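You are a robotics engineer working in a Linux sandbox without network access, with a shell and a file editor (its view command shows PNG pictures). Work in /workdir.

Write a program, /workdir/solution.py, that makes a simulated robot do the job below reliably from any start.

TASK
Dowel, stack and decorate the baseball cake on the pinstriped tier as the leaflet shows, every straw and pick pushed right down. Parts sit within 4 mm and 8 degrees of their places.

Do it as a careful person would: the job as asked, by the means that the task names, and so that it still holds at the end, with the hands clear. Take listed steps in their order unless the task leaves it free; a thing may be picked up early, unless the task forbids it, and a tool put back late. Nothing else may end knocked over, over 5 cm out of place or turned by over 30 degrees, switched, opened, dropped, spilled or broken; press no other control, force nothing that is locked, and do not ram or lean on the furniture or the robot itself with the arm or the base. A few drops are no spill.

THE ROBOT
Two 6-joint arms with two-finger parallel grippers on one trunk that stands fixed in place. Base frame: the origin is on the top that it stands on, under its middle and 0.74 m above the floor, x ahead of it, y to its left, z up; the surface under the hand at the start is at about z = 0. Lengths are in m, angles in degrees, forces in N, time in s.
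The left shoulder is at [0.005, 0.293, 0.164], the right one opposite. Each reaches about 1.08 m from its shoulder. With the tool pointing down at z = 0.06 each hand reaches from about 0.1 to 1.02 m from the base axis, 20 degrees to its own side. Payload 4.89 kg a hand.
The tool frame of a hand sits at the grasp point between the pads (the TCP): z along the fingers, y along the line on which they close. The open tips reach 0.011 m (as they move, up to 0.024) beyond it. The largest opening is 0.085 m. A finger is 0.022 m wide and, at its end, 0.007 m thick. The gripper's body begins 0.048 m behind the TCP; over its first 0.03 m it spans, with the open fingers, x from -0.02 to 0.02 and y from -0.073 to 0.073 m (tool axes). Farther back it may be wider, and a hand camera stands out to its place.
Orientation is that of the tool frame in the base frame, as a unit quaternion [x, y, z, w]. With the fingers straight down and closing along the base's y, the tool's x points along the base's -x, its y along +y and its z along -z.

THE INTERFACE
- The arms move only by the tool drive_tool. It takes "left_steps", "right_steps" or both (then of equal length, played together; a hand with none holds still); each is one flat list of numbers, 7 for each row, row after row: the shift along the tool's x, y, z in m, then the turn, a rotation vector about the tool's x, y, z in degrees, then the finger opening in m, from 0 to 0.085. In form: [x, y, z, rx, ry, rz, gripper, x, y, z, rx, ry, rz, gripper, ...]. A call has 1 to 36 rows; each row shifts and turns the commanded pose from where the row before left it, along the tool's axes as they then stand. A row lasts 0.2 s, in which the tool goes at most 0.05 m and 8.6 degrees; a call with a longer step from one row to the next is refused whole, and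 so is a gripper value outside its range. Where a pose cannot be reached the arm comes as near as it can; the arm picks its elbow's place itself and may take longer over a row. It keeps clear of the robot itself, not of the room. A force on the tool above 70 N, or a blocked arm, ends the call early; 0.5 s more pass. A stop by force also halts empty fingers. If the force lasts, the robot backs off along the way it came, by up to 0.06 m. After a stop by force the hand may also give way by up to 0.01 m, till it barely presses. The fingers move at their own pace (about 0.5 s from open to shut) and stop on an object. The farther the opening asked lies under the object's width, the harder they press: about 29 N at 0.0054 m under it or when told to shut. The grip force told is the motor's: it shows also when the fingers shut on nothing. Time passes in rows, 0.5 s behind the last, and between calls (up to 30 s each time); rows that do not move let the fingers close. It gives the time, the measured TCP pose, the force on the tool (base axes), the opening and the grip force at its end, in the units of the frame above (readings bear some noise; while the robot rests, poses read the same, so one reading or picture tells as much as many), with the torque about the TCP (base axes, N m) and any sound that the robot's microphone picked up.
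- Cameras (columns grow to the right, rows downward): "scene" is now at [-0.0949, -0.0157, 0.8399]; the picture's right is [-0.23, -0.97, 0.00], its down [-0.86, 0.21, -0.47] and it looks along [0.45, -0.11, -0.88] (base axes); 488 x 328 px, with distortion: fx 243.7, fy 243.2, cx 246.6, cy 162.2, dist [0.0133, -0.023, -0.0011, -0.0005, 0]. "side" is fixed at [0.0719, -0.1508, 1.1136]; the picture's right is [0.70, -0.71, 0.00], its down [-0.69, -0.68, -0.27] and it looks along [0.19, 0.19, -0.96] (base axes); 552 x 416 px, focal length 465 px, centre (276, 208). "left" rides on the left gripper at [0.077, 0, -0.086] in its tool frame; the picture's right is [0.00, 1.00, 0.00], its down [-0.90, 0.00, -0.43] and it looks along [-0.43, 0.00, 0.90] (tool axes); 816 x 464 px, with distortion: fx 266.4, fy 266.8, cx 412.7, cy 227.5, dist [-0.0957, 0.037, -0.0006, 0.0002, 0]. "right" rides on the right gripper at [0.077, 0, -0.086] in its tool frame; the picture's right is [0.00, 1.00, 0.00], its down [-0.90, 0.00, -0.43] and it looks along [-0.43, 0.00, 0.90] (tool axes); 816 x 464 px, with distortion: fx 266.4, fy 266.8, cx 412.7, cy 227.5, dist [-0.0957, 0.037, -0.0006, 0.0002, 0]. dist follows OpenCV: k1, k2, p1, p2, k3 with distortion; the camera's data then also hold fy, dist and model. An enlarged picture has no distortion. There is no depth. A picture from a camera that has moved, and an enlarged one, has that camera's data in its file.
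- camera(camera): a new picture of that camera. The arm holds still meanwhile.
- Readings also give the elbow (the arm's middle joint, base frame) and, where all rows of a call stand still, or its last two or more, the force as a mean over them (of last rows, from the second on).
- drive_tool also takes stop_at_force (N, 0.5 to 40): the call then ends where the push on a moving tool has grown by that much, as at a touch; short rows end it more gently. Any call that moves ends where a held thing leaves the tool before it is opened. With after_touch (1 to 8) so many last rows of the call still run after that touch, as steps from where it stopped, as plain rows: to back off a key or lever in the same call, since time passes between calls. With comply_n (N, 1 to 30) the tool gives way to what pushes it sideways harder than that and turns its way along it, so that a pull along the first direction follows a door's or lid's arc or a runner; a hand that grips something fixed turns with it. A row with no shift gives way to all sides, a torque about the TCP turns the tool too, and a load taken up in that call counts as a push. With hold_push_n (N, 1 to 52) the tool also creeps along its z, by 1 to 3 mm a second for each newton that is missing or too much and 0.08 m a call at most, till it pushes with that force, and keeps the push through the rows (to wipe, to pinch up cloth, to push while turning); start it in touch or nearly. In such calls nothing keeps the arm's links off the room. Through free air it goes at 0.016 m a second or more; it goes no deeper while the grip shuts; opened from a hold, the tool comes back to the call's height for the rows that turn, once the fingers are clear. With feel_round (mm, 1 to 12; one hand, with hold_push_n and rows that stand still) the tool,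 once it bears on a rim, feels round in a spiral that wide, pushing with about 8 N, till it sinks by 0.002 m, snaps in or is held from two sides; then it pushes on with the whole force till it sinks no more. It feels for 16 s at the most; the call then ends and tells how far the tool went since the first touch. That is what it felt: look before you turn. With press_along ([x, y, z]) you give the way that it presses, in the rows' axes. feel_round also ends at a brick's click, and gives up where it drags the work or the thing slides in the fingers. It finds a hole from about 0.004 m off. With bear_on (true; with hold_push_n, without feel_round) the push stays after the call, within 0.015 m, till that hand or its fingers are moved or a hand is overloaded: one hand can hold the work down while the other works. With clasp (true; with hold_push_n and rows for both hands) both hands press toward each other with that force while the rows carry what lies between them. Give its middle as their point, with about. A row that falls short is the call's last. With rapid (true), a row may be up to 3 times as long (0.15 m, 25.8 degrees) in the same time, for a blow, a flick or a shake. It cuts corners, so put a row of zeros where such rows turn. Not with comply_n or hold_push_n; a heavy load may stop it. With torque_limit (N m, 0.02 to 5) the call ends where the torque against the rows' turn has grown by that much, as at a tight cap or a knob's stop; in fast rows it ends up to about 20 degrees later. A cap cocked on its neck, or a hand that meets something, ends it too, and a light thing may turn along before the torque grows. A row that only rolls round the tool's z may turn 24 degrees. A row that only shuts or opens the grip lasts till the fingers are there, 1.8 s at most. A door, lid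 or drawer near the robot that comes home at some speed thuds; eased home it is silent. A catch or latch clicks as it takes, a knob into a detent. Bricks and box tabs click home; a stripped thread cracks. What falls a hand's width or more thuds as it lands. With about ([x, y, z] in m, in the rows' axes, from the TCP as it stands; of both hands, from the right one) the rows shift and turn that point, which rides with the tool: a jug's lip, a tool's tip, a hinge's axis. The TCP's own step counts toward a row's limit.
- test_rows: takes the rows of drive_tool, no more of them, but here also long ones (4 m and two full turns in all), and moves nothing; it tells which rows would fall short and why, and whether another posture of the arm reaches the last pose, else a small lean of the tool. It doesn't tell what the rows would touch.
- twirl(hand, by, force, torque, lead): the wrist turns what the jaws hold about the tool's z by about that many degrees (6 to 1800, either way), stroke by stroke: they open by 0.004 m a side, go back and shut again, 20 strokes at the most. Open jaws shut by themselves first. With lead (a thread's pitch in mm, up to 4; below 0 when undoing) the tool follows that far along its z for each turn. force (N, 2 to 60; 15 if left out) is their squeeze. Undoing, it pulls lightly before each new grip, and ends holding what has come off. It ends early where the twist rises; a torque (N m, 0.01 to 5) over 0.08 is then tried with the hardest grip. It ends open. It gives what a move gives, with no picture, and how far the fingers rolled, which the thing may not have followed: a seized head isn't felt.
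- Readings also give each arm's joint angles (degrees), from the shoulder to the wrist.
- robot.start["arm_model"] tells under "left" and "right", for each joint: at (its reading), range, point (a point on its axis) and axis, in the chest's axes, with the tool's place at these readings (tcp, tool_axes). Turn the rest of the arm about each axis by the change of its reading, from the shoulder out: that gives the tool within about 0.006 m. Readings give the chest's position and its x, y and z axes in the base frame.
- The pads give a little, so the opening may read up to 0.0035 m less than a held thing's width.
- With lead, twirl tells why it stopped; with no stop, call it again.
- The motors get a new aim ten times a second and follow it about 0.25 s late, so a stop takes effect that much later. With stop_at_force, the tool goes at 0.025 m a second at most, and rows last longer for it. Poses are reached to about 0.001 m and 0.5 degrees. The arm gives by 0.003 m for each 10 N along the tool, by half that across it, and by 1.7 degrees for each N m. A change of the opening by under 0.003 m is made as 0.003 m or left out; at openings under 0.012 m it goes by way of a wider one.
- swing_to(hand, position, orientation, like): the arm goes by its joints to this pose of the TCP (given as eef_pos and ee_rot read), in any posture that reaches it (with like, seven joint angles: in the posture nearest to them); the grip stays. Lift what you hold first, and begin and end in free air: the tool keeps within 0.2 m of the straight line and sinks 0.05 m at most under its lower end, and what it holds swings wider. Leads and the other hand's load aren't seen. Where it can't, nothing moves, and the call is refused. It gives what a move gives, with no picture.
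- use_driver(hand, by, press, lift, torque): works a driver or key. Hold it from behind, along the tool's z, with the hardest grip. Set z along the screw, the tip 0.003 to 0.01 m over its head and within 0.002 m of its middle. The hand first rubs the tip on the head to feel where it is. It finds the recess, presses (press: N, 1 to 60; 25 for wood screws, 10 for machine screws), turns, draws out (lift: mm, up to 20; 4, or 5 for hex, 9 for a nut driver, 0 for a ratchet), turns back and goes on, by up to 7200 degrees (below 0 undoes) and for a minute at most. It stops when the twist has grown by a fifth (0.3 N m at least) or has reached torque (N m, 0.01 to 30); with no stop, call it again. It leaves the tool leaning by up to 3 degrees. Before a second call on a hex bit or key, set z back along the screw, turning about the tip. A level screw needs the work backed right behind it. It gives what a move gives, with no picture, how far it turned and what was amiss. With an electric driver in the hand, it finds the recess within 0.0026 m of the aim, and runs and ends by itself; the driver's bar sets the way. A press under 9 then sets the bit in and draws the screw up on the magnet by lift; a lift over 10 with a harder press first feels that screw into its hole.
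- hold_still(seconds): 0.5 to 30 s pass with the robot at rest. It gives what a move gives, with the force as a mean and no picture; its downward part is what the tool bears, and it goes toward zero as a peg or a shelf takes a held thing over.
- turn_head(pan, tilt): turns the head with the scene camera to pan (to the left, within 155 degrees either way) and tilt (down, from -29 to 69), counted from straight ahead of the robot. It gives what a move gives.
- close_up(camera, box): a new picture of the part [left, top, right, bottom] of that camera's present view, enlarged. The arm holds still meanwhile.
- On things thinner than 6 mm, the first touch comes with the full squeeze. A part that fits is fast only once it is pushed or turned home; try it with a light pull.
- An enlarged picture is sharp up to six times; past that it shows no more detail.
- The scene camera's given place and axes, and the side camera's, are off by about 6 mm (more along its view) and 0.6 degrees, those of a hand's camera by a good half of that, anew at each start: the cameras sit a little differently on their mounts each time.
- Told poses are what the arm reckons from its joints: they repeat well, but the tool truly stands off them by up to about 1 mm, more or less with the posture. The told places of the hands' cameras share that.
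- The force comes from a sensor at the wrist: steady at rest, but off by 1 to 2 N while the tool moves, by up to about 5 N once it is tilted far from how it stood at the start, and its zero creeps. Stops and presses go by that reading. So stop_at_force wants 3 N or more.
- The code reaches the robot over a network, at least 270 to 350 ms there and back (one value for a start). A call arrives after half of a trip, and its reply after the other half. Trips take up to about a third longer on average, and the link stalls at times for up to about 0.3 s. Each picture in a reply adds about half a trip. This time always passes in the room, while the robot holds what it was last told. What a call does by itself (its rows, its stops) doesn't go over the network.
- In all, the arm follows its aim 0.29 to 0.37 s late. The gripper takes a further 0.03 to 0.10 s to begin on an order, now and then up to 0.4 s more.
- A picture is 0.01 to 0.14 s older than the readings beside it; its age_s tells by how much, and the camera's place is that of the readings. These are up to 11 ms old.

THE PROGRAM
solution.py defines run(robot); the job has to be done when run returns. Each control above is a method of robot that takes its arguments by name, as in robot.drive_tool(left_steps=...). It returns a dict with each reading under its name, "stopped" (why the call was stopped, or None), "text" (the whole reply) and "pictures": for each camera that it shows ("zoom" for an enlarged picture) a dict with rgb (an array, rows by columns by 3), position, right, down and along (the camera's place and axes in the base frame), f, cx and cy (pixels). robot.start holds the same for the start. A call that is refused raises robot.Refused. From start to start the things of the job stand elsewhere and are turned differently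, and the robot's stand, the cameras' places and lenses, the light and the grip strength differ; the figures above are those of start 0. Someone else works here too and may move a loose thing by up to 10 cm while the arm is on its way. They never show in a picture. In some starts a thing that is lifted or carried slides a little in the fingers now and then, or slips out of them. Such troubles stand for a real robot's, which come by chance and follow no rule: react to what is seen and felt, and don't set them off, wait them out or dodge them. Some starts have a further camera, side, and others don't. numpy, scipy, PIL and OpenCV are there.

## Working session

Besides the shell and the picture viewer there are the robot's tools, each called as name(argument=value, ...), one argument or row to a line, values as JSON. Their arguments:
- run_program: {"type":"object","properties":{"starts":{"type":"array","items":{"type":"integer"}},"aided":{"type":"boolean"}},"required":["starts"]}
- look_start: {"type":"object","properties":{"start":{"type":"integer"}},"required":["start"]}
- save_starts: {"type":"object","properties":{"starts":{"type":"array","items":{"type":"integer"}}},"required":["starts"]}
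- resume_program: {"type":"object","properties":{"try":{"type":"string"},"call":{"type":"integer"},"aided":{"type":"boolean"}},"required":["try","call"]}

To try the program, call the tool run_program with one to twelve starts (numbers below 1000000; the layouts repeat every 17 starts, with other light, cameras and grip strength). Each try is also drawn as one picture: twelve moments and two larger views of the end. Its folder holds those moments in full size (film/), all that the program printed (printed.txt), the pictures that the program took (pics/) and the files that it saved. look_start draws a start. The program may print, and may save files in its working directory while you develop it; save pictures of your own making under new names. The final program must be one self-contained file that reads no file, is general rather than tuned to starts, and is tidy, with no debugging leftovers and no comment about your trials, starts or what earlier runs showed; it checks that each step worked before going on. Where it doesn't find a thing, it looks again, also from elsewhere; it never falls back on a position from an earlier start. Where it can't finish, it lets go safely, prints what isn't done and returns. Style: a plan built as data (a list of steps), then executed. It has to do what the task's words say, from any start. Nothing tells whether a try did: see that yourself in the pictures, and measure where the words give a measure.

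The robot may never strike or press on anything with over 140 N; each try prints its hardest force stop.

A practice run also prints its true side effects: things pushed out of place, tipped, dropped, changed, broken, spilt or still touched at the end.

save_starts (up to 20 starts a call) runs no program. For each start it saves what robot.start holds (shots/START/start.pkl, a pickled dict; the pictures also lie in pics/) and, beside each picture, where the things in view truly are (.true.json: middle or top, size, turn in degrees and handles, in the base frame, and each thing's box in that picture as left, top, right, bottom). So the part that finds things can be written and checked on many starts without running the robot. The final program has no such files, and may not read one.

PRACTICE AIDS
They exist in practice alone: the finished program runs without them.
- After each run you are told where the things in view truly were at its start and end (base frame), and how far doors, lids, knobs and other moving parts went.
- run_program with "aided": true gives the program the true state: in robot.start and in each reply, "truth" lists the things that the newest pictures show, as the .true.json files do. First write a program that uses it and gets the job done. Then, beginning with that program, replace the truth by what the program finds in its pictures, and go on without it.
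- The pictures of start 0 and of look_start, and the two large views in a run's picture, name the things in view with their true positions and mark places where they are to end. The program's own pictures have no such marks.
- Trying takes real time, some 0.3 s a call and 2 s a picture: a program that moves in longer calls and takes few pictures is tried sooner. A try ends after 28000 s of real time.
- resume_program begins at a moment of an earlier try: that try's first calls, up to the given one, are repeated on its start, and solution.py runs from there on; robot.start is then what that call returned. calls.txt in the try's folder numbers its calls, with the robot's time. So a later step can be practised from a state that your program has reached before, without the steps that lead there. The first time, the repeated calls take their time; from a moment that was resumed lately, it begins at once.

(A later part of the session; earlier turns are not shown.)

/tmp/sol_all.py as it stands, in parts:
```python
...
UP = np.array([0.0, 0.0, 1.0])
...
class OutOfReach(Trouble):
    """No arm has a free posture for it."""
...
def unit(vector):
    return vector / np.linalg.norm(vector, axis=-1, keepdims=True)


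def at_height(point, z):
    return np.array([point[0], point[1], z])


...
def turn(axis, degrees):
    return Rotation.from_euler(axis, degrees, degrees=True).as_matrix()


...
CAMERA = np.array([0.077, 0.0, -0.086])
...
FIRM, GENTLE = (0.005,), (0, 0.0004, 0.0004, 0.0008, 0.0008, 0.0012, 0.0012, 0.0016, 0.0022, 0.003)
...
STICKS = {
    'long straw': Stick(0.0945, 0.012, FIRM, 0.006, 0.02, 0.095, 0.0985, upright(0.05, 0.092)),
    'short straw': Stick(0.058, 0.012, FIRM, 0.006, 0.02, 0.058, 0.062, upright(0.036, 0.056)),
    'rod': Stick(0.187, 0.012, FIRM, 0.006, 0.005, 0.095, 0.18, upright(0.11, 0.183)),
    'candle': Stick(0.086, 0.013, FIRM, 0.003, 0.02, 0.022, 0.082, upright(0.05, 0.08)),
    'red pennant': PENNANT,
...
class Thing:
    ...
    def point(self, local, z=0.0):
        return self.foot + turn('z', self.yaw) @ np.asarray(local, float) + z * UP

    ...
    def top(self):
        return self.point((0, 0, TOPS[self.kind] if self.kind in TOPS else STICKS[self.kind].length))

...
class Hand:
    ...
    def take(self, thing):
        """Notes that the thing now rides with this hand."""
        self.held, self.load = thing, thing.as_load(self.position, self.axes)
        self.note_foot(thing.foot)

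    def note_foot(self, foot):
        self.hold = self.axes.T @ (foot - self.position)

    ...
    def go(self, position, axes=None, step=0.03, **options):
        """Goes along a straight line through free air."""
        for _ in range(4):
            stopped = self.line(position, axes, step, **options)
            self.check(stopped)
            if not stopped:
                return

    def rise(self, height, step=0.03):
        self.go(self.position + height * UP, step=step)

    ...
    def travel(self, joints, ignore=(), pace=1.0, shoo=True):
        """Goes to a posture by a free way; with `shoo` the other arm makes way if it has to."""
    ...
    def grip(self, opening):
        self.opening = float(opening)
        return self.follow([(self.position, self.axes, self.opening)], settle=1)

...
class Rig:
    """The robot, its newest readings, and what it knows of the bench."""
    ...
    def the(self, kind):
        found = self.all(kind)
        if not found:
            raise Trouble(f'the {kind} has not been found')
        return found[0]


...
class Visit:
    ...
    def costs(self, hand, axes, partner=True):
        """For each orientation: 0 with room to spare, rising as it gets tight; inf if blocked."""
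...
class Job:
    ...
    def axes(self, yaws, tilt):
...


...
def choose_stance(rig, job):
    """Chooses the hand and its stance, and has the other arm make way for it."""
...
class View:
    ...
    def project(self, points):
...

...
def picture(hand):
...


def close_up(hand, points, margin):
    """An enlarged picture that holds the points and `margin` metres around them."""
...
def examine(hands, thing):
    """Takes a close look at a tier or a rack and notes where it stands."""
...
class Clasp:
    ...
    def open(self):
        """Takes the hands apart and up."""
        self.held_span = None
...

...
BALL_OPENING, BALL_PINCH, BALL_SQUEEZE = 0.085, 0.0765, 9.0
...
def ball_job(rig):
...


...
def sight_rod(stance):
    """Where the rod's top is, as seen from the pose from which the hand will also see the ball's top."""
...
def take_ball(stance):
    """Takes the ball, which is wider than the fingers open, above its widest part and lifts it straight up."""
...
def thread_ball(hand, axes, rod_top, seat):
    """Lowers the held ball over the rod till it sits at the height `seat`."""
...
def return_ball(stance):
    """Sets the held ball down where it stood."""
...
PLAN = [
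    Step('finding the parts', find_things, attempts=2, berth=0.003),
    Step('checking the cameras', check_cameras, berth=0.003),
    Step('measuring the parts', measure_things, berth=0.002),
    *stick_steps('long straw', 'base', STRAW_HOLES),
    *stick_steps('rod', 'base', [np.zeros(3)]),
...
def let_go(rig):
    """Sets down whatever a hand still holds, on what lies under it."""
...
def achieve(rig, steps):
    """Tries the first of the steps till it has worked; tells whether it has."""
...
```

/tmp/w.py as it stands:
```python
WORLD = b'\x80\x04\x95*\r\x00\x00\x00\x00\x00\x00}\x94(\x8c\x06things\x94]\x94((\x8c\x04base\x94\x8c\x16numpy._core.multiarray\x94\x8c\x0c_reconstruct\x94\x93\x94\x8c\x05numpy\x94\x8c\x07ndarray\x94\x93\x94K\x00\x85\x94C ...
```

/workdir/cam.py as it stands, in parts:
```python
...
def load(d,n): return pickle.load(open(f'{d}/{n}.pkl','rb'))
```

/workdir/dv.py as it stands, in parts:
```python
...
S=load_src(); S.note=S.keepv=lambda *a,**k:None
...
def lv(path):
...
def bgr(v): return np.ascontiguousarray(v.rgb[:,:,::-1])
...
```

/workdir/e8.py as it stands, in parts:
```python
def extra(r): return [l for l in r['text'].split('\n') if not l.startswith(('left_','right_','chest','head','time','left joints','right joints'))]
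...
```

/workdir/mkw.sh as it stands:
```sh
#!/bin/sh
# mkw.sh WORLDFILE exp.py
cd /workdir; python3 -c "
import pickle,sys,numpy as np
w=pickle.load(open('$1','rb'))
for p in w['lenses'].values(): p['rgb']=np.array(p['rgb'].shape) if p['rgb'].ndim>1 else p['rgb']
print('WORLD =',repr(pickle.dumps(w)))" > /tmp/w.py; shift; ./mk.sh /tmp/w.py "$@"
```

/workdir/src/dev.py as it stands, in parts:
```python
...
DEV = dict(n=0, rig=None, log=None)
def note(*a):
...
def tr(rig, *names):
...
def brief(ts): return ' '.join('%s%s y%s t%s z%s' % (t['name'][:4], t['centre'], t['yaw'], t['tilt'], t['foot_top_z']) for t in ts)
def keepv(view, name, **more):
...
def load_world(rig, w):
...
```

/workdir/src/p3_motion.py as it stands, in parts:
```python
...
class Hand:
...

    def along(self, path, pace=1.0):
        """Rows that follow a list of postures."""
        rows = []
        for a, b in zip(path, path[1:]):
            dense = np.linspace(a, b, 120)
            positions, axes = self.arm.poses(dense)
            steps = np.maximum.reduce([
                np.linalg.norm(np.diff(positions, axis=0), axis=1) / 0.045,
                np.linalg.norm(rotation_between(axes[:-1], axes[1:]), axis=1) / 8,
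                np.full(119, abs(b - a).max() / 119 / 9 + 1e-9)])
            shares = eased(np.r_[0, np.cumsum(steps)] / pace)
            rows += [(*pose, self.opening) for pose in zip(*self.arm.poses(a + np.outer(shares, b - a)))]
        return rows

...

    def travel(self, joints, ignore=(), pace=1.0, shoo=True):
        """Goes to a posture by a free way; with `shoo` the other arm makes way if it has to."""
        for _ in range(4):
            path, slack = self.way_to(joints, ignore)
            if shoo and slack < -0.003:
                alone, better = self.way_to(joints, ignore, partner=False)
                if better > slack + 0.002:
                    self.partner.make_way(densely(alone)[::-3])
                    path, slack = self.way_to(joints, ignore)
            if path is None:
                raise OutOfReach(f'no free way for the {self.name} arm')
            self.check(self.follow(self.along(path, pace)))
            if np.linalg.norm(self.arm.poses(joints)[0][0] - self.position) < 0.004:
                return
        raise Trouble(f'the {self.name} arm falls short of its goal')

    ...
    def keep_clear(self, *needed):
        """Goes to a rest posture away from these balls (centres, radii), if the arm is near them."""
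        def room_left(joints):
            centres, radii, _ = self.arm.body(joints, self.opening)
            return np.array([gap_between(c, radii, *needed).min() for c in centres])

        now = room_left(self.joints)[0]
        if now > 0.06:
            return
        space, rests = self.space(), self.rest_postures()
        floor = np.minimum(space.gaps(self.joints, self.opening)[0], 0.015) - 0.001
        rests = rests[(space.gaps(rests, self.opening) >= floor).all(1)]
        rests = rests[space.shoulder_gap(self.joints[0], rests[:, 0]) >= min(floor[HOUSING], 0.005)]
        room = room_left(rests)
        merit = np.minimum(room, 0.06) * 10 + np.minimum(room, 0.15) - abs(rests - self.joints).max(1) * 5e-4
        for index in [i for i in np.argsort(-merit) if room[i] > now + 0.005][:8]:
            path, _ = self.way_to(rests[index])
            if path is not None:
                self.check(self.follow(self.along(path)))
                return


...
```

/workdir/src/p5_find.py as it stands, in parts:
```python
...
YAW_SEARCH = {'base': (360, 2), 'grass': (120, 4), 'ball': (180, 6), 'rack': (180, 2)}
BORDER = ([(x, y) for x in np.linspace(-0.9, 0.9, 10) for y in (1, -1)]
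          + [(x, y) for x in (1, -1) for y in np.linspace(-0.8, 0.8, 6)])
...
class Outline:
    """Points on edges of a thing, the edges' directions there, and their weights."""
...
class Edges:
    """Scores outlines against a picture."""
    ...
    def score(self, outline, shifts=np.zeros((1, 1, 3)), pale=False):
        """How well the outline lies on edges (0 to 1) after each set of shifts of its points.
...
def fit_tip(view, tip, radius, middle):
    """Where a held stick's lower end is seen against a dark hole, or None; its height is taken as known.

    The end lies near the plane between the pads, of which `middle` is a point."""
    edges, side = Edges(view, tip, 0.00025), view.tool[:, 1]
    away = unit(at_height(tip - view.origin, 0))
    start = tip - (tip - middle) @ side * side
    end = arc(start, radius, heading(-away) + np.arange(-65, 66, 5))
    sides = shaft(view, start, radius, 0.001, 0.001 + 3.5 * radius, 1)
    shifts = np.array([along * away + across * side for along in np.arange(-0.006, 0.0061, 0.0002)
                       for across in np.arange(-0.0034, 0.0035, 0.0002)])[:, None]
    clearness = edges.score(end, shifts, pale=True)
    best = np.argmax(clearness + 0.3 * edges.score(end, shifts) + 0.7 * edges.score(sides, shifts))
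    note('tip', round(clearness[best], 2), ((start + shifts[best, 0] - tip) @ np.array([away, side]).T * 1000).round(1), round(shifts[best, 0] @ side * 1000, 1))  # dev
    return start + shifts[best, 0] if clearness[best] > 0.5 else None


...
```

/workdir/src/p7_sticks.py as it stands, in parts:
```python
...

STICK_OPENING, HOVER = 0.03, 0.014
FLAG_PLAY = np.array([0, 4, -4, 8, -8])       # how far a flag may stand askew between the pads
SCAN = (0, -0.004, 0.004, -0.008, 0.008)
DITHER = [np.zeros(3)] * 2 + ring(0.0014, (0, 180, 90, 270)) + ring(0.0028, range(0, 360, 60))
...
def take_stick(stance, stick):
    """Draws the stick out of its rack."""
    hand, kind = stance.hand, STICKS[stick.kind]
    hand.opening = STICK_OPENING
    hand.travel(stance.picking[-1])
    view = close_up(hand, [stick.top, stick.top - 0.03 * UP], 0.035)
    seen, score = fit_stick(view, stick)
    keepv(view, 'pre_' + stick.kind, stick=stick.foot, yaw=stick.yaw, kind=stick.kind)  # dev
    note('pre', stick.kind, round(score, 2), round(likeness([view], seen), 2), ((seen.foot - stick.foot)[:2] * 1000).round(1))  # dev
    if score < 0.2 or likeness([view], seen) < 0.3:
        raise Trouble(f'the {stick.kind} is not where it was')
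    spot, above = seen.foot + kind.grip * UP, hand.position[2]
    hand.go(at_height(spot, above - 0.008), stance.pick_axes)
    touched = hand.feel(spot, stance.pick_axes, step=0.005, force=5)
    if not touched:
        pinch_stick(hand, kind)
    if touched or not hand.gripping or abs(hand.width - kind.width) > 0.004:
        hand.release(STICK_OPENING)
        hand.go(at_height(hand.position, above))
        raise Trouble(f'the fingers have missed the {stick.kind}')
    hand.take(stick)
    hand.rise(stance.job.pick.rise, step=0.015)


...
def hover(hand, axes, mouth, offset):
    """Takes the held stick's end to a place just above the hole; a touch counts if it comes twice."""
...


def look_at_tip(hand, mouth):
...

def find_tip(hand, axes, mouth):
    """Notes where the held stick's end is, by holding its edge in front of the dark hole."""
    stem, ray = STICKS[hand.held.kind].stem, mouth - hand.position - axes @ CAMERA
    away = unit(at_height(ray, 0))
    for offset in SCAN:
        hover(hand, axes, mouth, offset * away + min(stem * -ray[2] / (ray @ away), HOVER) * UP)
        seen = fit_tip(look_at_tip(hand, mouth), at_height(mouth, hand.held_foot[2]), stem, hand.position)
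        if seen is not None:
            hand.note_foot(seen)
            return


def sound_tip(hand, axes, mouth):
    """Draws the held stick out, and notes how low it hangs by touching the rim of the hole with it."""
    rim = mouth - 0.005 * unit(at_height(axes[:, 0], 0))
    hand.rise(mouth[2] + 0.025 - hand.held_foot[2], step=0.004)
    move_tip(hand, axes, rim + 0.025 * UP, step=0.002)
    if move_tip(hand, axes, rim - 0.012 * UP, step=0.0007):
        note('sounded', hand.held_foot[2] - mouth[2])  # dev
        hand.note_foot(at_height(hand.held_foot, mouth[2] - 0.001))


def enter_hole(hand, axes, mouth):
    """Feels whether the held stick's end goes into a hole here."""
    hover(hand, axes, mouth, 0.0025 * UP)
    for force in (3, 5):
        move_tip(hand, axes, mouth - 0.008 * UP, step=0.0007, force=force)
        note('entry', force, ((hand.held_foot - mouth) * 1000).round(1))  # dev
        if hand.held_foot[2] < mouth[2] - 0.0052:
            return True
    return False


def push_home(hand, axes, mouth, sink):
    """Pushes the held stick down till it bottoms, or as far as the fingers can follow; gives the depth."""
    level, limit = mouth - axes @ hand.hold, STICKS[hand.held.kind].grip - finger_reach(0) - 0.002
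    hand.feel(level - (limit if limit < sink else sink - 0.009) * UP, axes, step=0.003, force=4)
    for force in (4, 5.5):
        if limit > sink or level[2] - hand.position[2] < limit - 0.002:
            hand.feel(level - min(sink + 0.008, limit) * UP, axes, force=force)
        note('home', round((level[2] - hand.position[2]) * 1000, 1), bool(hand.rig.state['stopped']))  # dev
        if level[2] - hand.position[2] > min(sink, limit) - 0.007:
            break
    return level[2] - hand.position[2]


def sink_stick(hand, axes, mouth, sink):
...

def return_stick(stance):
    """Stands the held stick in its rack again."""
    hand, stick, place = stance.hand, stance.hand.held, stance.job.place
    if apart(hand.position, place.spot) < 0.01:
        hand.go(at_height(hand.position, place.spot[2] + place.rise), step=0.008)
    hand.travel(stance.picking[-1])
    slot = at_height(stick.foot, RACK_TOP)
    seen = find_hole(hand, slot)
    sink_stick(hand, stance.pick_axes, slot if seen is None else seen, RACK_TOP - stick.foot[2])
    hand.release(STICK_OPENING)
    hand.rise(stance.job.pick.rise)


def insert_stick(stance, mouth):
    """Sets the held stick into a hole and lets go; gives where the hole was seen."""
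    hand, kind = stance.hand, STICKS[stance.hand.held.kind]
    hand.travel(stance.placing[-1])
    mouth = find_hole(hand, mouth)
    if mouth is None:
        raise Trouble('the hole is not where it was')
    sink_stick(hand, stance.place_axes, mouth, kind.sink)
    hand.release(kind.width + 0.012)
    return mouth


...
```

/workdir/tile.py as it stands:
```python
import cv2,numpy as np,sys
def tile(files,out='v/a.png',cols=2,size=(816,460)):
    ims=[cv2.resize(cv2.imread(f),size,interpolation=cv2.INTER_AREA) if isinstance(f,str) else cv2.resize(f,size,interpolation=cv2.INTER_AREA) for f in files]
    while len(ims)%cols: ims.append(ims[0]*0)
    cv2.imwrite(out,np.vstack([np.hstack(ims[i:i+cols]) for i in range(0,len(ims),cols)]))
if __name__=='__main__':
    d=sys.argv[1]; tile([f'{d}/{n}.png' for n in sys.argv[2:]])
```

View /workdir/v/a.png

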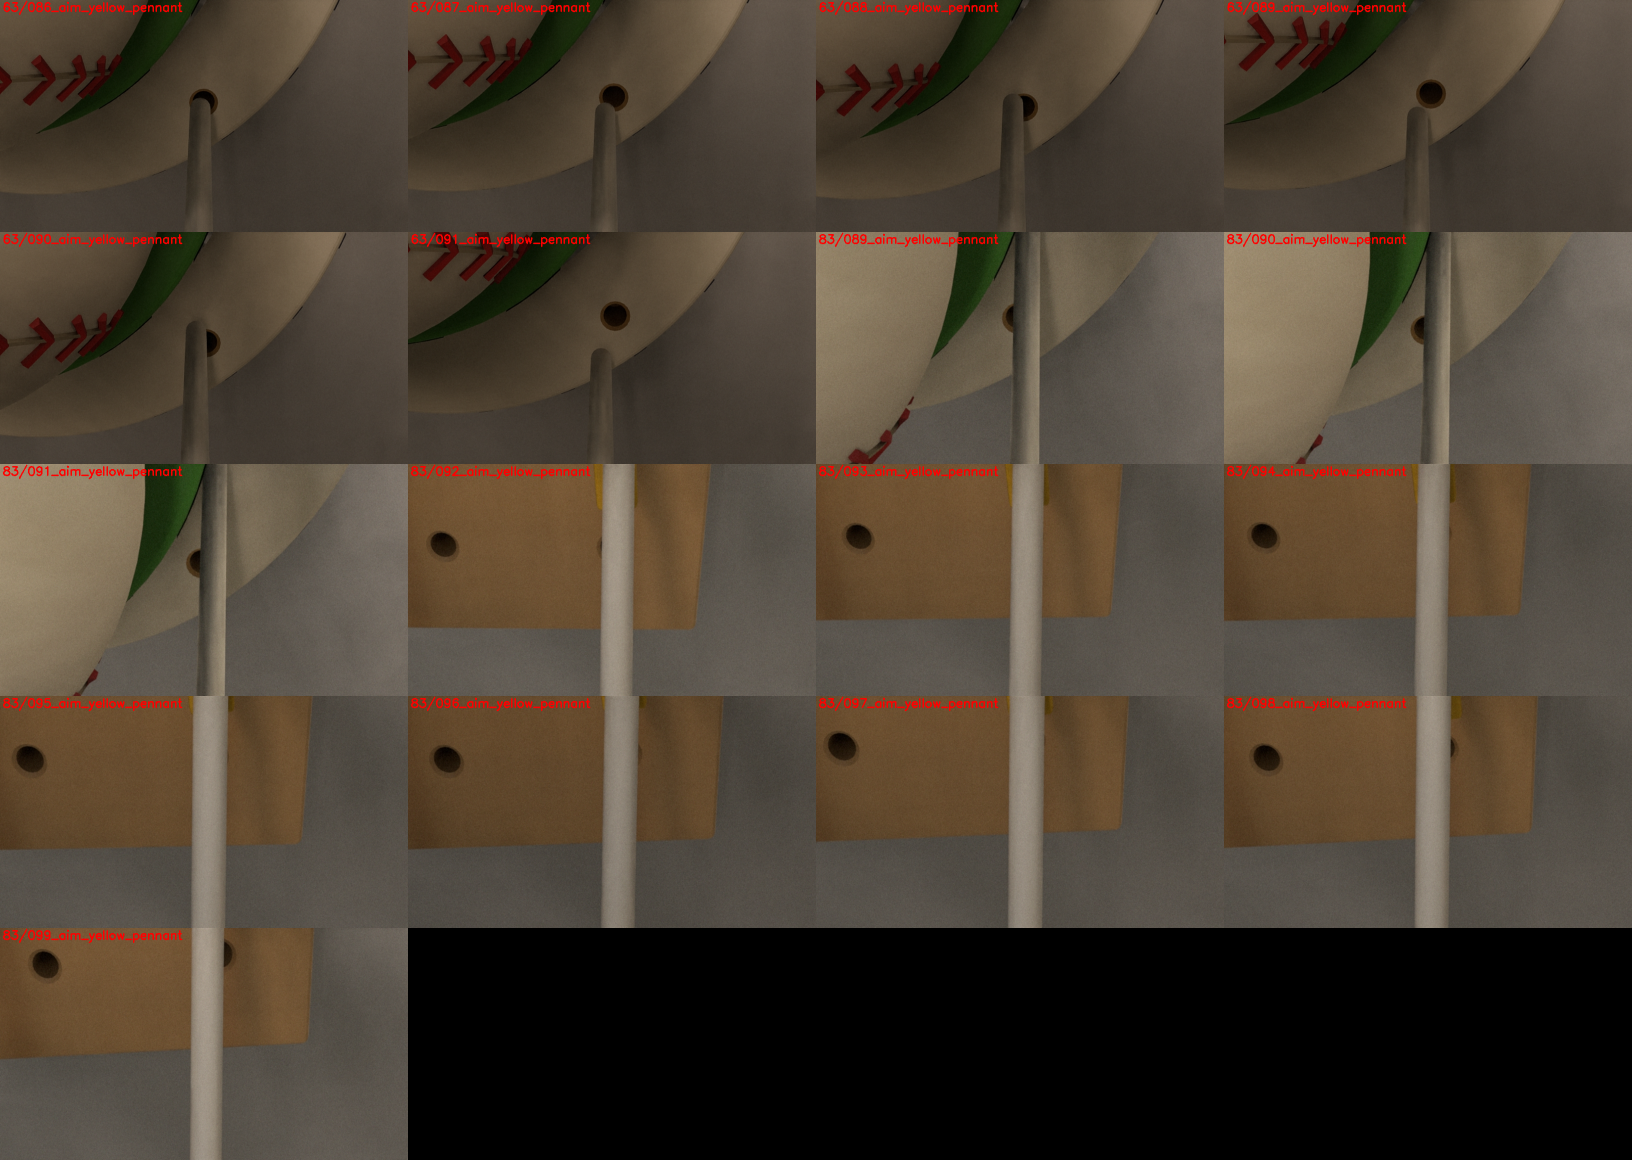

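```bash
cd /workdir; cat > ed.py <<'E'
def sub(f,a,b):
    f='/workdir/src/'+f; s=open(f).read(); assert s.count(a)==1,(f,a,s.count(a)); open(f,'w').write(s.replace(a,b))
E
python3 - <<'E'
from ed import sub
f='p3_motion.py'
sub(f,"def along(self, path, pace=1.0):","def along(self, path):")
sub(f,"np.cumsum(steps)] / pace)","np.cumsum(steps)])")
sub(f,"ignore=(), pace=1.0, shoo=True)","ignore=(), shoo=True)")
sub(f,"self.along(path, pace)","self.along(path)")
f='p5_find.py'
sub(f,'''    """Where a held stick's lower end is seen against a dark hole, or None; its height is taken as known.

    The end lies near the plane between the pads, of which `middle` is a point."""''','''    """Where a held stick's lower end is, and whether it shows clearly against a dark hole.

    Its height is taken as known. It lies near the plane between the pads, of which `middle` is a point.
    If only the stick's sides show, it is only corrected sideways."""''')
sub(f,'''    clearness = edges.score(end, shifts, pale=True)
    best = np.argmax(clearness + 0.3 * edges.score(end, shifts) + 0.7 * edges.score(sides, shifts))
''','''    clearness, flanks = edges.score(end, shifts, pale=True), edges.score(sides, shifts)
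    best = np.argmax(clearness + 0.3 * edges.score(end, shifts) + 0.7 * flanks)
''')
sub(f,'''    return start + shifts[best, 0] if clearness[best] > 0.5 else None
''','''    DBG[:] = clearness[best], shifts[best, 0] @ side, flanks[best], flanks.max(), shifts[flanks.argmax(), 0] @ side  # dev
    if clearness[best] > 0.5:
        return start + shifts[best, 0], True
    return (start + shifts[flanks.argmax(), 0] @ side * side if flanks.max() > 0.3 else tip), False
DBG = []  # dev


def fit_swing(view, pivot, tip, radius):
    """By how many degrees a held stick has swung about the tool's y, from where its sides end; 0 if unclear."""
    side, swings = view.tool[:, 1], np.arange(-SWING, SWING + 0.1, 0.5)
    reach = Rotation.from_rotvec(np.outer(swings, side), degrees=True).apply(tip - pivot)[:, None]
    edges, shifts = Edges(view, tip, 0.0004), np.outer(np.arange(-0.005, 0.0051, 0.0004), side)[:, None, None]

    def flanks(low, high):
        points = pivot + reach + unit(reach) * np.linspace(low, high, 12)[:, None]
        outline = Outline(points, np.broadcast_to(unit(reach), points.shape), np.ones(12))
        return np.sum([edges.score(outline, shifts + way * radius * side) for way in (1, -1)], axis=0) / 2

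    scores = (flanks(-0.018, 0) - flanks(0.001, 0.025)).max(0)
    swing, straight = swings[scores.argmax()], scores[abs(swings) <= 3].max()
    note('swing', swing, round(scores.max(), 2), round(straight, 2))  # dev
    DBG[:] = swing, scores.max(), straight  # dev
    return swing if scores.max() > max(0.15, 2 * straight) else 0.0
''')
sub(f,"BORDER = (","SWING = 45          # the farthest that a held stick is taken to swing between the pads\nBORDER = (")
E
cat > t_tip2.py <<'E'
from dv import *
import sys
rows=[]
for f in sorted(glob.glob('runs/057_start*/*aim_*.pkl')):
    v=lv(f); k=v.extra['kind']; st=S.STICKS[k]
    tip=S.at_height(v.extra['hole'],v.extra['tip'][2])
    if tip[2]-v.extra['hole'][2]>0.0135 and 'straw' not in k and k!='rod': continue
    S.fit_tip(v,tip,st.stem,v.tcp); rows.append((f,k,*S.DBG))
import collections
for k in sorted({r[1] for r in rows}):
    R=np.array([r[2:] for r in rows if r[1]==k]); c=R[:,0]>0.5; d=abs(R[c,1]-R[c,4])*1000
    print(k,len(R),c.sum(),'lateral diff pct',np.percentile(d,[50,90,100]).round(1),'flank max',np.percentile(R[c,3],[0,10,50]).round(2))
for r in rows:
    if r[2]<=0.5 and 'straw' not in r[1] and r[1]!='rod': print(r[0][14:],np.round(r[2],2),round(r[3]*1000,1),round(r[5],2),round(r[6]*1000,1))
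E
python3 t_tip2.py | cut -c1-120 | head -60
```

```text
candle 60 50 lateral diff pct [0.6 2.1 2.4] flank max [0.26 0.43 0.55]
long straw 96 95 lateral diff pct [0.  0.2 0.2] flank max [0.64 0.71 0.76]
red pennant 9 9 lateral diff pct [0.4 2.4 2.4] flank max [0.58 0.68 0.89]
rod 24 24 lateral diff pct [0.6 1.6 2.4] flank max [0.36 0.44 0.58]
short straw 72 70 lateral diff pct [0.  0.2 0.4] flank max [1.11 1.23 1.29]
star 17 8 lateral diff pct [0.9 2.2 2.8] flank max [0.39 0.42 0.5 ]
yellow pennant 20 9 lateral diff pct [0.6 1.9 2.1] flank max [0.51 0.59 0.68]
57/061_aim_candle.pkl 0.37 1.0 0.33 1.0
57/065_aim_candle.pkl 0.3 0.8 0.27 0.8
57/072_aim_candle.pkl -0.0 -0.8 1.01 -0.8
57/089_aim_yellow_pennant.pkl -0.03 0.1 0.93 0.1
58/088_aim_star.pkl -0.0 0.9 0.71 0.9
63/062_aim_candle.pkl 0.29 -1.2 0.5 0.3
63/066_aim_candle.pkl 0.14 0.6 0.41 0.6
63/087_aim_yellow_pennant.pkl 0.43 -0.3 0.75 2.2
63/088_aim_yellow_pennant.pkl 0.13 -0.7 1.06 -0.7
63/089_aim_yellow_pennant.pkl 0.18 -0.9 0.75 3.0
63/090_aim_yellow_pennant.pkl -0.0 -0.6 1.06 -0.7
63/091_aim_yellow_pennant.pkl 0.24 2.2 0.45 3.1
67/088_aim_star.pkl 0.21 0.4 0.27 -1.4
67/089_aim_star.pkl 0.45 -0.4 0.48 -0.6
67/090_aim_star.pkl 0.38 -1.5 0.6 0.4
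67/091_aim_star.pkl -0.0 0.1 0.56 0.1
67/092_aim_star.pkl 0.01 0.5 0.69 -1.5
67/093_aim_star.pkl -0.0 -0.5 0.63 -0.5
72/068_aim_candle.pkl 0.22 0.0 0.55 0.1
72/093_aim_star.pkl 0.47 -0.3 0.49 -0.5
73/072_aim_candle.pkl 0.24 -0.2 0.48 -0.5
83/065_aim_candle.pkl 0.3 0.8 0.64 2.0
83/069_aim_candle.pkl 0.25 -1.0 0.55 -1.0
83/081_aim_candle.pkl 0.49 -1.0 0.69 0.9
83/095_aim_yellow_pennant.pkl 0.03 0.4 0.49 0.4
83/096_aim_yellow_pennant.pkl 0.03 0.9 0.48 0.8
83/097_aim_yellow_pennant.pkl 0.03 0.5 0.49 0.5
83/098_aim_yellow_pennant.pkl 0.03 0.4 0.46 0.4
83/099_aim_yellow_pennant.pkl 0.03 0.4 0.5 0.4
83/111_aim_star.pkl 0.47 0.4 0.49 0.4
```

```bash
cd /workdir; grep -A16 "== star" runs/057_start67/log.txt | cut -c1-100; python3 - <<'E'
from dv import *
ims=[]
for f in sorted(glob.glob('runs/057_start67/*aim_star*'))+sorted(glob.glob('runs/057_start83/*aim_star*'))+sorted(glob.glob('runs/057_start83/06[56]*aim_candle*')):
    v=lv(f); im=bgr(v); p=v.project(v.extra['hole']).astype(int); im=cv2.getRectSubPix(im,(240,240),(float(p[0]),float(p[1]+40))); im=cv2.convertScaleAbs(im,alpha=1.5); ims.append(im)
tile(ims,cols=6,size=(240,240))
E
```

```text
 971 == star
 971 stance right 0.4 0
 976 pre star 0.75 1.0 [-1.2  1.9]
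 984 grip 0 0.0081 0.5
 987 grip 0.0004 0.0081 0.1
 990 grip 0.0004 0.0084 0.0
 993 grip 0.0008 0.0077 3.1
 996 grip 0.0008 0.0081 1.7
 999 grip 0.0012 0.0059 22.2
1007 hole 0.82 [-0.1 -0.3] 0.13
1010 tip 0.45 [1.  0.4] -0.4
1013 tip 0.38 [-3.3 -1.6] -1.5
1016 tip -0.0 [-6.  -0.2] 0.1
1020 tip 0.01 [3.  0.8] 0.5
1024 tip -0.0 [-6.  -0.3] -0.5
1032 entry 3 [ 0.3 -0.5 -8.2]
1038 home 22.7 True
```

View /workdir/v/a.png

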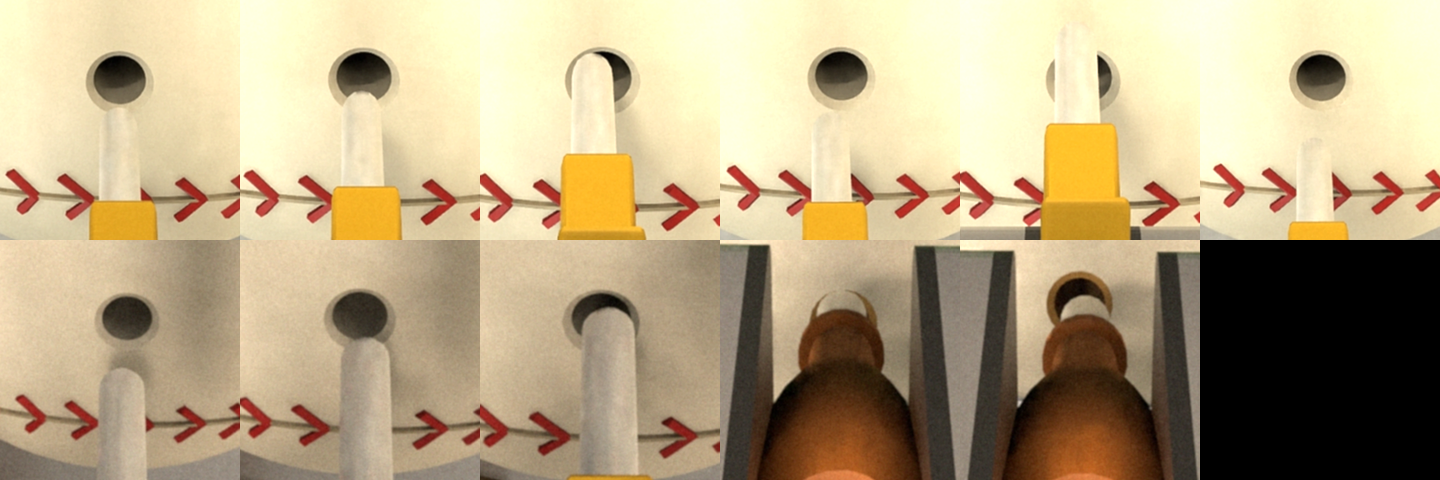

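```bash
cd /workdir; python3 - <<'E'
from ed import sub
f='p5_find.py'
sub(f,'''    """Where a held stick's lower end is, and whether it shows clearly against a dark hole.

    Its height is taken as known. It lies near the plane between the pads, of which `middle` is a point.
    If only the stick's sides show, it is only corrected sideways."""''','''    """Where a held stick's lower end is seen against a dark hole, and how clearly; its height is taken as known.

    The end lies near the plane between the pads, of which `middle` is a point."""''')
sub(f,'''    clearness, flanks = edges.score(end, shifts, pale=True), edges.score(sides, shifts)
    best = np.argmax(clearness + 0.3 * edges.score(end, shifts) + 0.7 * flanks)
''','''    clearness = edges.score(end, shifts, pale=True)
    best = np.argmax(clearness + 0.3 * edges.score(end, shifts) + 0.7 * edges.score(sides, shifts))
''')
sub(f,'''    DBG[:] = clearness[best], shifts[best, 0] @ side, flanks[best], flanks.max(), shifts[flanks.argmax(), 0] @ side  # dev
    if clearness[best] > 0.5:
        return start + shifts[best, 0], True
    return (start + shifts[flanks.argmax(), 0] @ side * side if flanks.max() > 0.3 else tip), False
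''','''    return start + shifts[best, 0], clearness[best]
''')
sub(f,"np.arange(-0.0034, 0.0035, 0.0002)","np.arange(-0.0044, 0.0045, 0.0002)")
f='p7_sticks.py'
sub(f,"SCAN = (0, -0.004, 0.004, -0.008, 0.008)","SCAN = ((0, 0), (-0.004, 0), (0.004, 0), (0, 0.003), (0, -0.003), (-0.008, 0), (0.008, 0))")
sub(f,'''    """Notes where the held stick's end is, by holding its edge in front of the dark hole."""
    stem, ray = STICKS[hand.held.kind].stem, mouth - hand.position - axes @ CAMERA
    away = unit(at_height(ray, 0))
    for offset in SCAN:
        hover(hand, axes, mouth, offset * away + min(stem * -ray[2] / (ray @ away), HOVER) * UP)
        seen = fit_tip(look_at_tip(hand, mouth), at_height(mouth, hand.held_foot[2]), stem, hand.position)
        if seen is not None:
            hand.note_foot(seen)
            return
''','''    """Notes where the held stick's end is, by holding its edge in front of the dark hole; tells whether it showed."""
    stem, ray = STICKS[hand.held.kind].stem, mouth - hand.position - axes @ CAMERA
    away = unit(at_height(ray, 0))
    height = min(stem * -ray[2] / (ray @ away), HOVER)
    offsets, wanted = list(SCAN), 0.33
    while offsets:
        hover(hand, axes, mouth, offsets.pop(0) @ np.array([away, axes[:, 1]]) + height * UP)
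        seen, clearness = fit_tip(look_at_tip(hand, mouth), at_height(mouth, hand.held_foot[2]), stem, hand.position)
        if clearness > wanted:
            hand.note_foot(seen)
            if clearness > 0.5:
                return True
            offsets, wanted = list(SCAN), min(clearness + 0.08, 0.5)
    return False
''')
sub(f,"rim - 0.012 * UP, step=0.0007","rim - 0.032 * UP, step=0.0007")
sub(f,'''def enter_hole(hand, axes, mouth):
    """Feels whether the held stick's end goes into a hole here."""
    hover(hand, axes, mouth, 0.0025 * UP)
    for force in (3, 5):''','''def enter_hole(hand, axes, mouth, forces):
    """Feels whether the held stick's end goes into a hole here."""
    hover(hand, axes, mouth, 0.0025 * UP)
    for force in forces:''')
sub(f,'''    """Pushes the held stick down till it bottoms, or as far as the fingers can follow; gives the depth."""''','''    """Pushes the held stick down till it bottoms, or as far as the fingers can follow; gives the depth.

    If the fingers go on past the bottom, they have slid down the stick, and that counts as no depth."""''')
sub(f,'''            break
    return level[2] - hand.position[2]
''','''            break
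    depth = level[2] - hand.position[2]
    return depth if depth < sink + 0.0055 else 0.0
''')
sub(f,'''        find_tip(hand, axes, mouth)
        if enter_hole(hand, axes, mouth + offset):''','''        forces = (3, 5) if find_tip(hand, axes, mouth) else (3,)
        if enter_hole(hand, axes, mouth + offset, forces):''')
sub(f,'''def return_stick(stance):''','''def right_stick(stance):
    """If a lightly held stick has swung between the pads, tilts the hand till it hangs straight again.

    Tells whether it had."""
    hand, kind = stance.hand, STICKS[stance.hand.held.kind]
    for number in range(3 if kind.pinches is GENTLE else 0):
        pivot = PAD_MIDDLE * unit(hand.hold)
        ends = [hand.position + hand.axes @ (pivot + turn('y', swing) @ (hand.hold - pivot)) for swing in (-SWING, SWING)]
        view = close_up(hand, ends, 0.015)
        keepv(view, 'swing_' + hand.held.kind, pivot=hand.position + hand.axes @ pivot, tip=hand.held_foot)  # dev
        swing = fit_swing(view, hand.position + hand.axes @ pivot, hand.held_foot, kind.stem)
        if not swing:
            return number > 0
        swung = turn('y', swing)
        hand.hold, hand.load[:, :3] = (pivot + (points - pivot) @ swung.T for points in (hand.hold, hand.load[:, :3]))
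        stance.pick_axes, stance.place_axes = stance.pick_axes @ swung.T, stance.place_axes @ swung.T
        hand.rise(0.02)
        hand.go(hand.position, hand.axes @ swung.T)
    return kind.pinches is GENTLE


def return_stick(stance):''')
sub(f,'''    hand.travel(stance.picking[-1])
    slot =''','''    right_stick(stance)
    hand.travel(stance.picking[-1])
    slot =''')
sub(f,'''    hand.travel(stance.placing[-1])
    mouth = find_hole''','''    hand.travel(stance.placing[-1])
    if right_stick(stance):
        if not np.isfinite(stance.job.place.costs(hand, stance.place_axes[None])[0]):
            raise OutOfReach(f'the {hand.held.kind} has swung too far')
        hand.travel(stance.placing[-1])
    mouth = find_hole''')
sub(f,"STICK_OPENING, HOVER = 0.03, 0.014","STICK_OPENING, HOVER, PAD_MIDDLE = 0.03, 0.014, 0.011")
E
cat e25.py | head -40; grep -h "home" runs/05[137]_start*/log.txt | awk '$2=="home" && $3<34 {print int($3)}' | sort -n | uniq -c
```

```text
def run(robot):
    robot.start.setdefault('pictures', {})
    rig = Rig(robot); DEV['rig'] = rig; load_world(rig, pickle.loads(WORLD))
    hand, ball, base, rod, grass = rig.right, rig.the('ball'), rig.the('base'), rig.the('rod'), rig.the('grass')
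    hand.opening = BALL_OPENING
    axes = hand.axes
    ball.foot = at_height(hand.position + 0.026 * axes[:, 2], 0)
    def show(tag):
        picture(hand); t = tr(rig, 'baseball')
        print(tag, hand.width, hand.squeeze, hand.force, hand._read('wrist_torque'), brief(t), t and (hand.axes.T @ (t[0]['centre'] - hand.position) * 1000).round(1))
    try:
        hand.grip(BALL_PINCH); hand.take(ball); show('pinched')
        hand.rise(0.04, step=0.004)
        c = hand.position + 0.026 * axes[:, 2]
        show('up')
        for tilt in (20, 35, 0, -20, -35, 0):
            a = axes @ turn('y', tilt); p = c - 0.026 * a[:, 2]
            q = hand.arm.solve(p, a)[0]; g = hand.space([ball]).gaps(q, 0.085)[0]
            if g.min() < 0.005: print('skip', tilt, g); continue
            hand.go(p, a); show('tilt %d' % tilt)
        for step in (0.02, 0.035, 0.048):
            t0 = rig.state['time_s']
            hand.go(hand.position + 0.15 * UP, step=step); hand.go(hand.position - 0.15 * UP, step=step); show('updown %.3f' % step)
        for step in (0.03, 0.048):
            hand.go(hand.position + [-0.08, 0, 0], step=step); hand.go(hand.position + [0.08, 0, 0], step=step); show('side %.3f' % step)
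        for k in range(2):
            rows = [(hand.position + 0.045 * UP * (i % 2 == 0), hand.axes, hand.opening) for i in range(8)]
            hand.check(hand.follow(rows)); show('shake z')
            rows = [(hand.position + np.array([-0.045, 0, 0]) * (i % 2 == 0), hand.axes, hand.opening) for i in range(8)]
            hand.check(hand.follow(rows)); show('shake x')
        for tilt in (50, -50, 65, -65):
            a = axes @ turn('y', tilt); p = c + 0.02 * UP - 0.026 * a[:, 2]
            q = hand.arm.solve(p, a)[0]; g = hand.space([ball]).gaps(q, 0.085)[0]
            if g.min() < 0.005: print('skip', tilt, g); continue
            hand.go(p, a); show('tilt %d' % tilt)
    except Trouble as t:
        print('TROUBLE', t); show('lost')
      1 5
      1 10
      1 13
      1 14
      1 16
      6 19
     17 20
     17 21
     77 22
     28 23
      9 24
      2 25
      3 26
      1 28
      1 33
```

```bash
cd /workdir; python3 - <<'E'
from ed import sub
f='p7_sticks.py'
sub(f,'''    right_stick(stance)
    hand.travel(stance.picking[-1])
''','''    hand.travel(stance.picking[-1])
    if right_stick(stance):
        hand.travel(stance.picking[-1])
''')
E
cat > e26.py <<'E'
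def run(robot):
    global BALL_TILTS, take_stick
    robot.start.setdefault('pictures', {})
    rig = Rig(robot); DEV['rig'] = rig; load_world(rig, pickle.loads(WORLD))
    hand, ball, base, rod, grass = rig.right, rig.the('ball'), rig.the('base'), rig.the('rod'), rig.the('grass')
    hand.grip(BALL_OPENING); hand.rise(0.1)
    for tilt in (22, -22, 30, -30):
        BALL_TILTS = ((0, tilt),)
        note('== tilt', tilt)
        try:
            examine(rig.hands, ball)
            stance = choose_stance(rig, ball_job(rig)); hand = stance.hand; hand.opening = BALL_OPENING
            rod_top = sight_rod(stance); take_ball(stance); hand.travel(stance.placing[-1])
            thread_ball(hand, stance.place_axes, rod_top, grass.top[2])
            picture(hand); note('true', brief(tr(rig, 'baseball', 'pinstr')))
            return_ball(stance)
        except Trouble as t:
            note('TROUBLE', t); let_go(rig)
    BALL_TILTS = ((0, 14), (0, -14))
    achieve(rig, [s for s in PLAN if s.name == 'ball'])
    plain = take_stick
    swings = {'red pennant': 20, 'yellow pennant': -15, 'star': 12}
    def take_stick(stance, stick):
        plain(stance, stick)
        hand, r = stance.hand, turn('y', swings.pop(stick.kind, 0))
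        hand.rise(0.04); foot = hand.held_foot; was = stick.foot
        hand.go(hand.position, hand.axes @ r)
        stance.pick_axes, stance.place_axes = stance.pick_axes @ r, stance.place_axes @ r
        stick.foot = foot; hand.take(stick); stick.foot = was
    for s in PLAN[-3:]:
        achieve(rig, [s])
E
./mkw.sh runs/053_start58/w_short_straw_3.world e26.py
```

```text
(no output)
```

resume_program(
  try="053_start58",
  call=232,
  aided=true,
)

```text
start 58: the program ran to its end; ended at 3646 s after 1139 calls; force stops 0; side effects: tier low broken; picture: runs/059_start58/film.png
truly, at the start (base frame, m): pinstriped tier middle [0.352, -0.223, 0.054], turned -90.0 degrees; grass tier middle [0.442, 0.009, 0.031], turned -87.0 degrees; baseball tier middle [0.517, -0.555, 0.039], turned -144.0 degrees; long dowel straw middle [0.238, -0.054, 0.067], turned 86.0 degrees; long dowel straw middle [0.291, 0.034, 0.067], turned 86.0 degrees; long dowel straw middle [0.288, -0.011, 0.067], turned 86.0 degrees; long dowel straw middle [0.284, -0.057, 0.067], turned 86.0 degrees; short dowel straw middle [0.249, 0.084, 0.049], turned 86.0 degrees; short dowel straw middle [0.245, 0.038, 0.049], turned 86.0 degrees; short dowel straw middle [0.242, -0.008, 0.049], turned 86.0 degrees; centre rod middle [0.295, 0.08, 0.099], turned 86.0 degrees; bat candle middle [0.331, -0.486, 0.063], turned 95.0 degrees; bat candle middle [0.335, -0.532, 0.063], turned 95.0 degrees; bat candle middle [0.339, -0.578, 0.063], turned 95.0 degrees; bat candle middle [0.343, -0.624, 0.063], turned 95.0 degrees; bat candle middle [0.381, -0.528, 0.063], turned 95.0 degrees
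truly, at the end (base frame, m): pinstriped tier middle [0.352, -0.223, 0.046], turned -90.0 degrees; grass tier middle [0.35, -0.222, 0.134], turned -95.0 degrees; baseball tier middle [0.431, -0.683, 0.04], turned -136.0 degrees; short dowel straw middle [0.381, -0.225, 0.136], turned 119.0 degrees; short dowel straw middle [0.337, -0.194, 0.136], turned 94.0 degrees; short dowel straw middle [0.333, -0.248, 0.136], turned 79.0 degrees; centre rod middle [0.351, -0.222, 0.102], turned 71.0 degrees; bat candle middle [0.323, -0.487, 0.063], turned 95.0 degrees; bat candle middle [0.328, -0.533, 0.063], turned 96.0 degrees; bat candle middle [0.335, -0.579, 0.063], turned 96.0 degrees; bat candle middle [0.34, -0.625, 0.063], turned 96.0 degrees; bat candle middle [0.376, -0.531, 0.063], turned 96.0 degrees; pennant middle [0.405, -0.511, 0.042], turned 42.0 degrees; pennant middle [0.431, -0.551, 0.009], turned -104.0 degrees; star topper middle [0.381, -0.574, 0.061], turned -84.0 degrees; cake leaflet middle [0.632, -0.07, 0.133], turned -90.0 degrees
ball: the ball cannot be found again
the ball cannot be found again
ball: the ball cannot be found again
the ball cannot be found again
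ball: the ball cannot be found again
the ball cannot be found again
ball: the ball cannot be found again
the ball cannot be found again
ball: the ball cannot be found again
the ball cannot be found again
ball: the ball cannot be found again
the ball cannot be found again
ball: the ball cannot be found again
the ball cannot be found again
ball: the ball cannot be found again
red pennant: the red pennant is not where it was
red pennant: the red pennant does not go into its hole
the base cannot be found again
red pennant: the red pennant is not where it was
the base cannot be found again
red pennant: the red pennant is not where it was
yellow pennant: stopped in row 10 (right hand): the arm was blocked (forearm on something outside); the commanded pose is now the measured one
the base cannot be found again
yellow pennant: the yellow pennant is not where it was
the base cannot be found again
yellow pennant: the yellow pennant is not where it was
the base cannot be found again
yellow pennant: the yellow pennant is not where it was
star: no arm can get there
the base cannot be found again
the ball cannot be found again
star: no arm can get there
the base cannot be found again
the ball cannot be found again
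star: no arm can get there
the base cannot be found again
the ball cannot be found again
star: no arm can get there
```

```bash
cd /workdir; head -50 runs/059_start58/log.txt | cut -c1-200; grep -n "== red" runs/059_start58/log.txt | head -1
```

```text
 595 == tilt 22
 597 measure ball 0.97 [0. 0.]
 597 stance right 1.8 22
 609 rod 0.74 [ 1.3 -1.6  0. ]
 613 ball [-0.1  0.   0. ]
 618 ball [0.2 0.  0. ]
 639 pinch [  0.4  -0.4 -24.7] 0.0804 17.0
 646 TROUBLE the ball has slipped out
 646 == tilt -22
 649 measure ball 0.97 [12.  8.]
 649 stance right 1.9 22
 660 rod 0.52 [2.3 0.  0. ]
 664 ball [ 0.  -0.1  0. ]
 670 ball [ 0.6 -0.5  0. ]
 688 pinch [ -0.8  -0.  -25.4] 0.0804 17.9
 704 thread False [ 0.4  0.3 -8.2] 16.8
 711 seat [ 0.3534 -0.2221  0.1683] 16.7 [-0.4 -0.9 -1.9]
 711 true pins[0.352, -0.223, 0.054] y-90.0 t0 z[0.0, 0.107] base[0.353, -0.224, 0.208] y-90.0 t0 z[0.169, 0.247]
 733 == tilt 30
 737 measure ball 0.97 [0. 0.]
 737 stance right 2.5 30
 749 rod 0.82 [2.6 3.9 0. ]
 752 ball [ 0.3 -0.3  0. ]
 758 ball [-0.4  0.4  0. ]
 778 pinch [  0.8  -0.  -16.9] 0.0812 18.8
 795 thread False [-0.2  0.3 -7.8] 16.6
 801 seat [ 0.3535 -0.219   0.1693] 16.8 [-0.8 -0.2 -1.8]
 801 true pins[0.352, -0.223, 0.054] y-90.0 t0 z[0.0, 0.107] base[0.355, -0.223, 0.208] y-88.0 t0 z[0.169, 0.247]
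 824 == tilt -30
 827 measure ball 0.97 [2. 0.]
 827 stance right 2.7 30
 839 rod 0.47 [4.2 0.4 0. ]
 843 ball [ 0.3 -0.6  0. ]
 848 ball [ 0.8 -0.8  0. ]
 867 pinch [ -0.5   0.1 -25.5] 0.08 17.7
 884 thread False [-0.2  0.4 -8.6] 16.9
 890 seat [ 0.3547 -0.2234  0.1692] 16.1 [-1.4 -1.1 -2.3]
 890 true pins[0.352, -0.223, 0.053] y-90.0 t0 z[0.0, 0.107] base[0.356, -0.224, 0.208] y-89.0 t1 z[0.168, 0.248]
 897 TROUBLE the ball has slipped out
 900 == ball
 904 measure ball 0.0 [-10. -20.]
 929 TROUBLE the ball cannot be found again
 929 == ball
 934 measure base 0.99 [0. 0.]
 939 measure ball 0.0 [-24.  22.]
 968 measure ball 0.01 [ 2. 20.]
 992 TROUBLE the ball cannot be found again
 992 == ball
 997 measure base 0.99 [0. 0.]
1002 measure ball 0.02 [ 2. 22.]
78:1374 == red pennant
```

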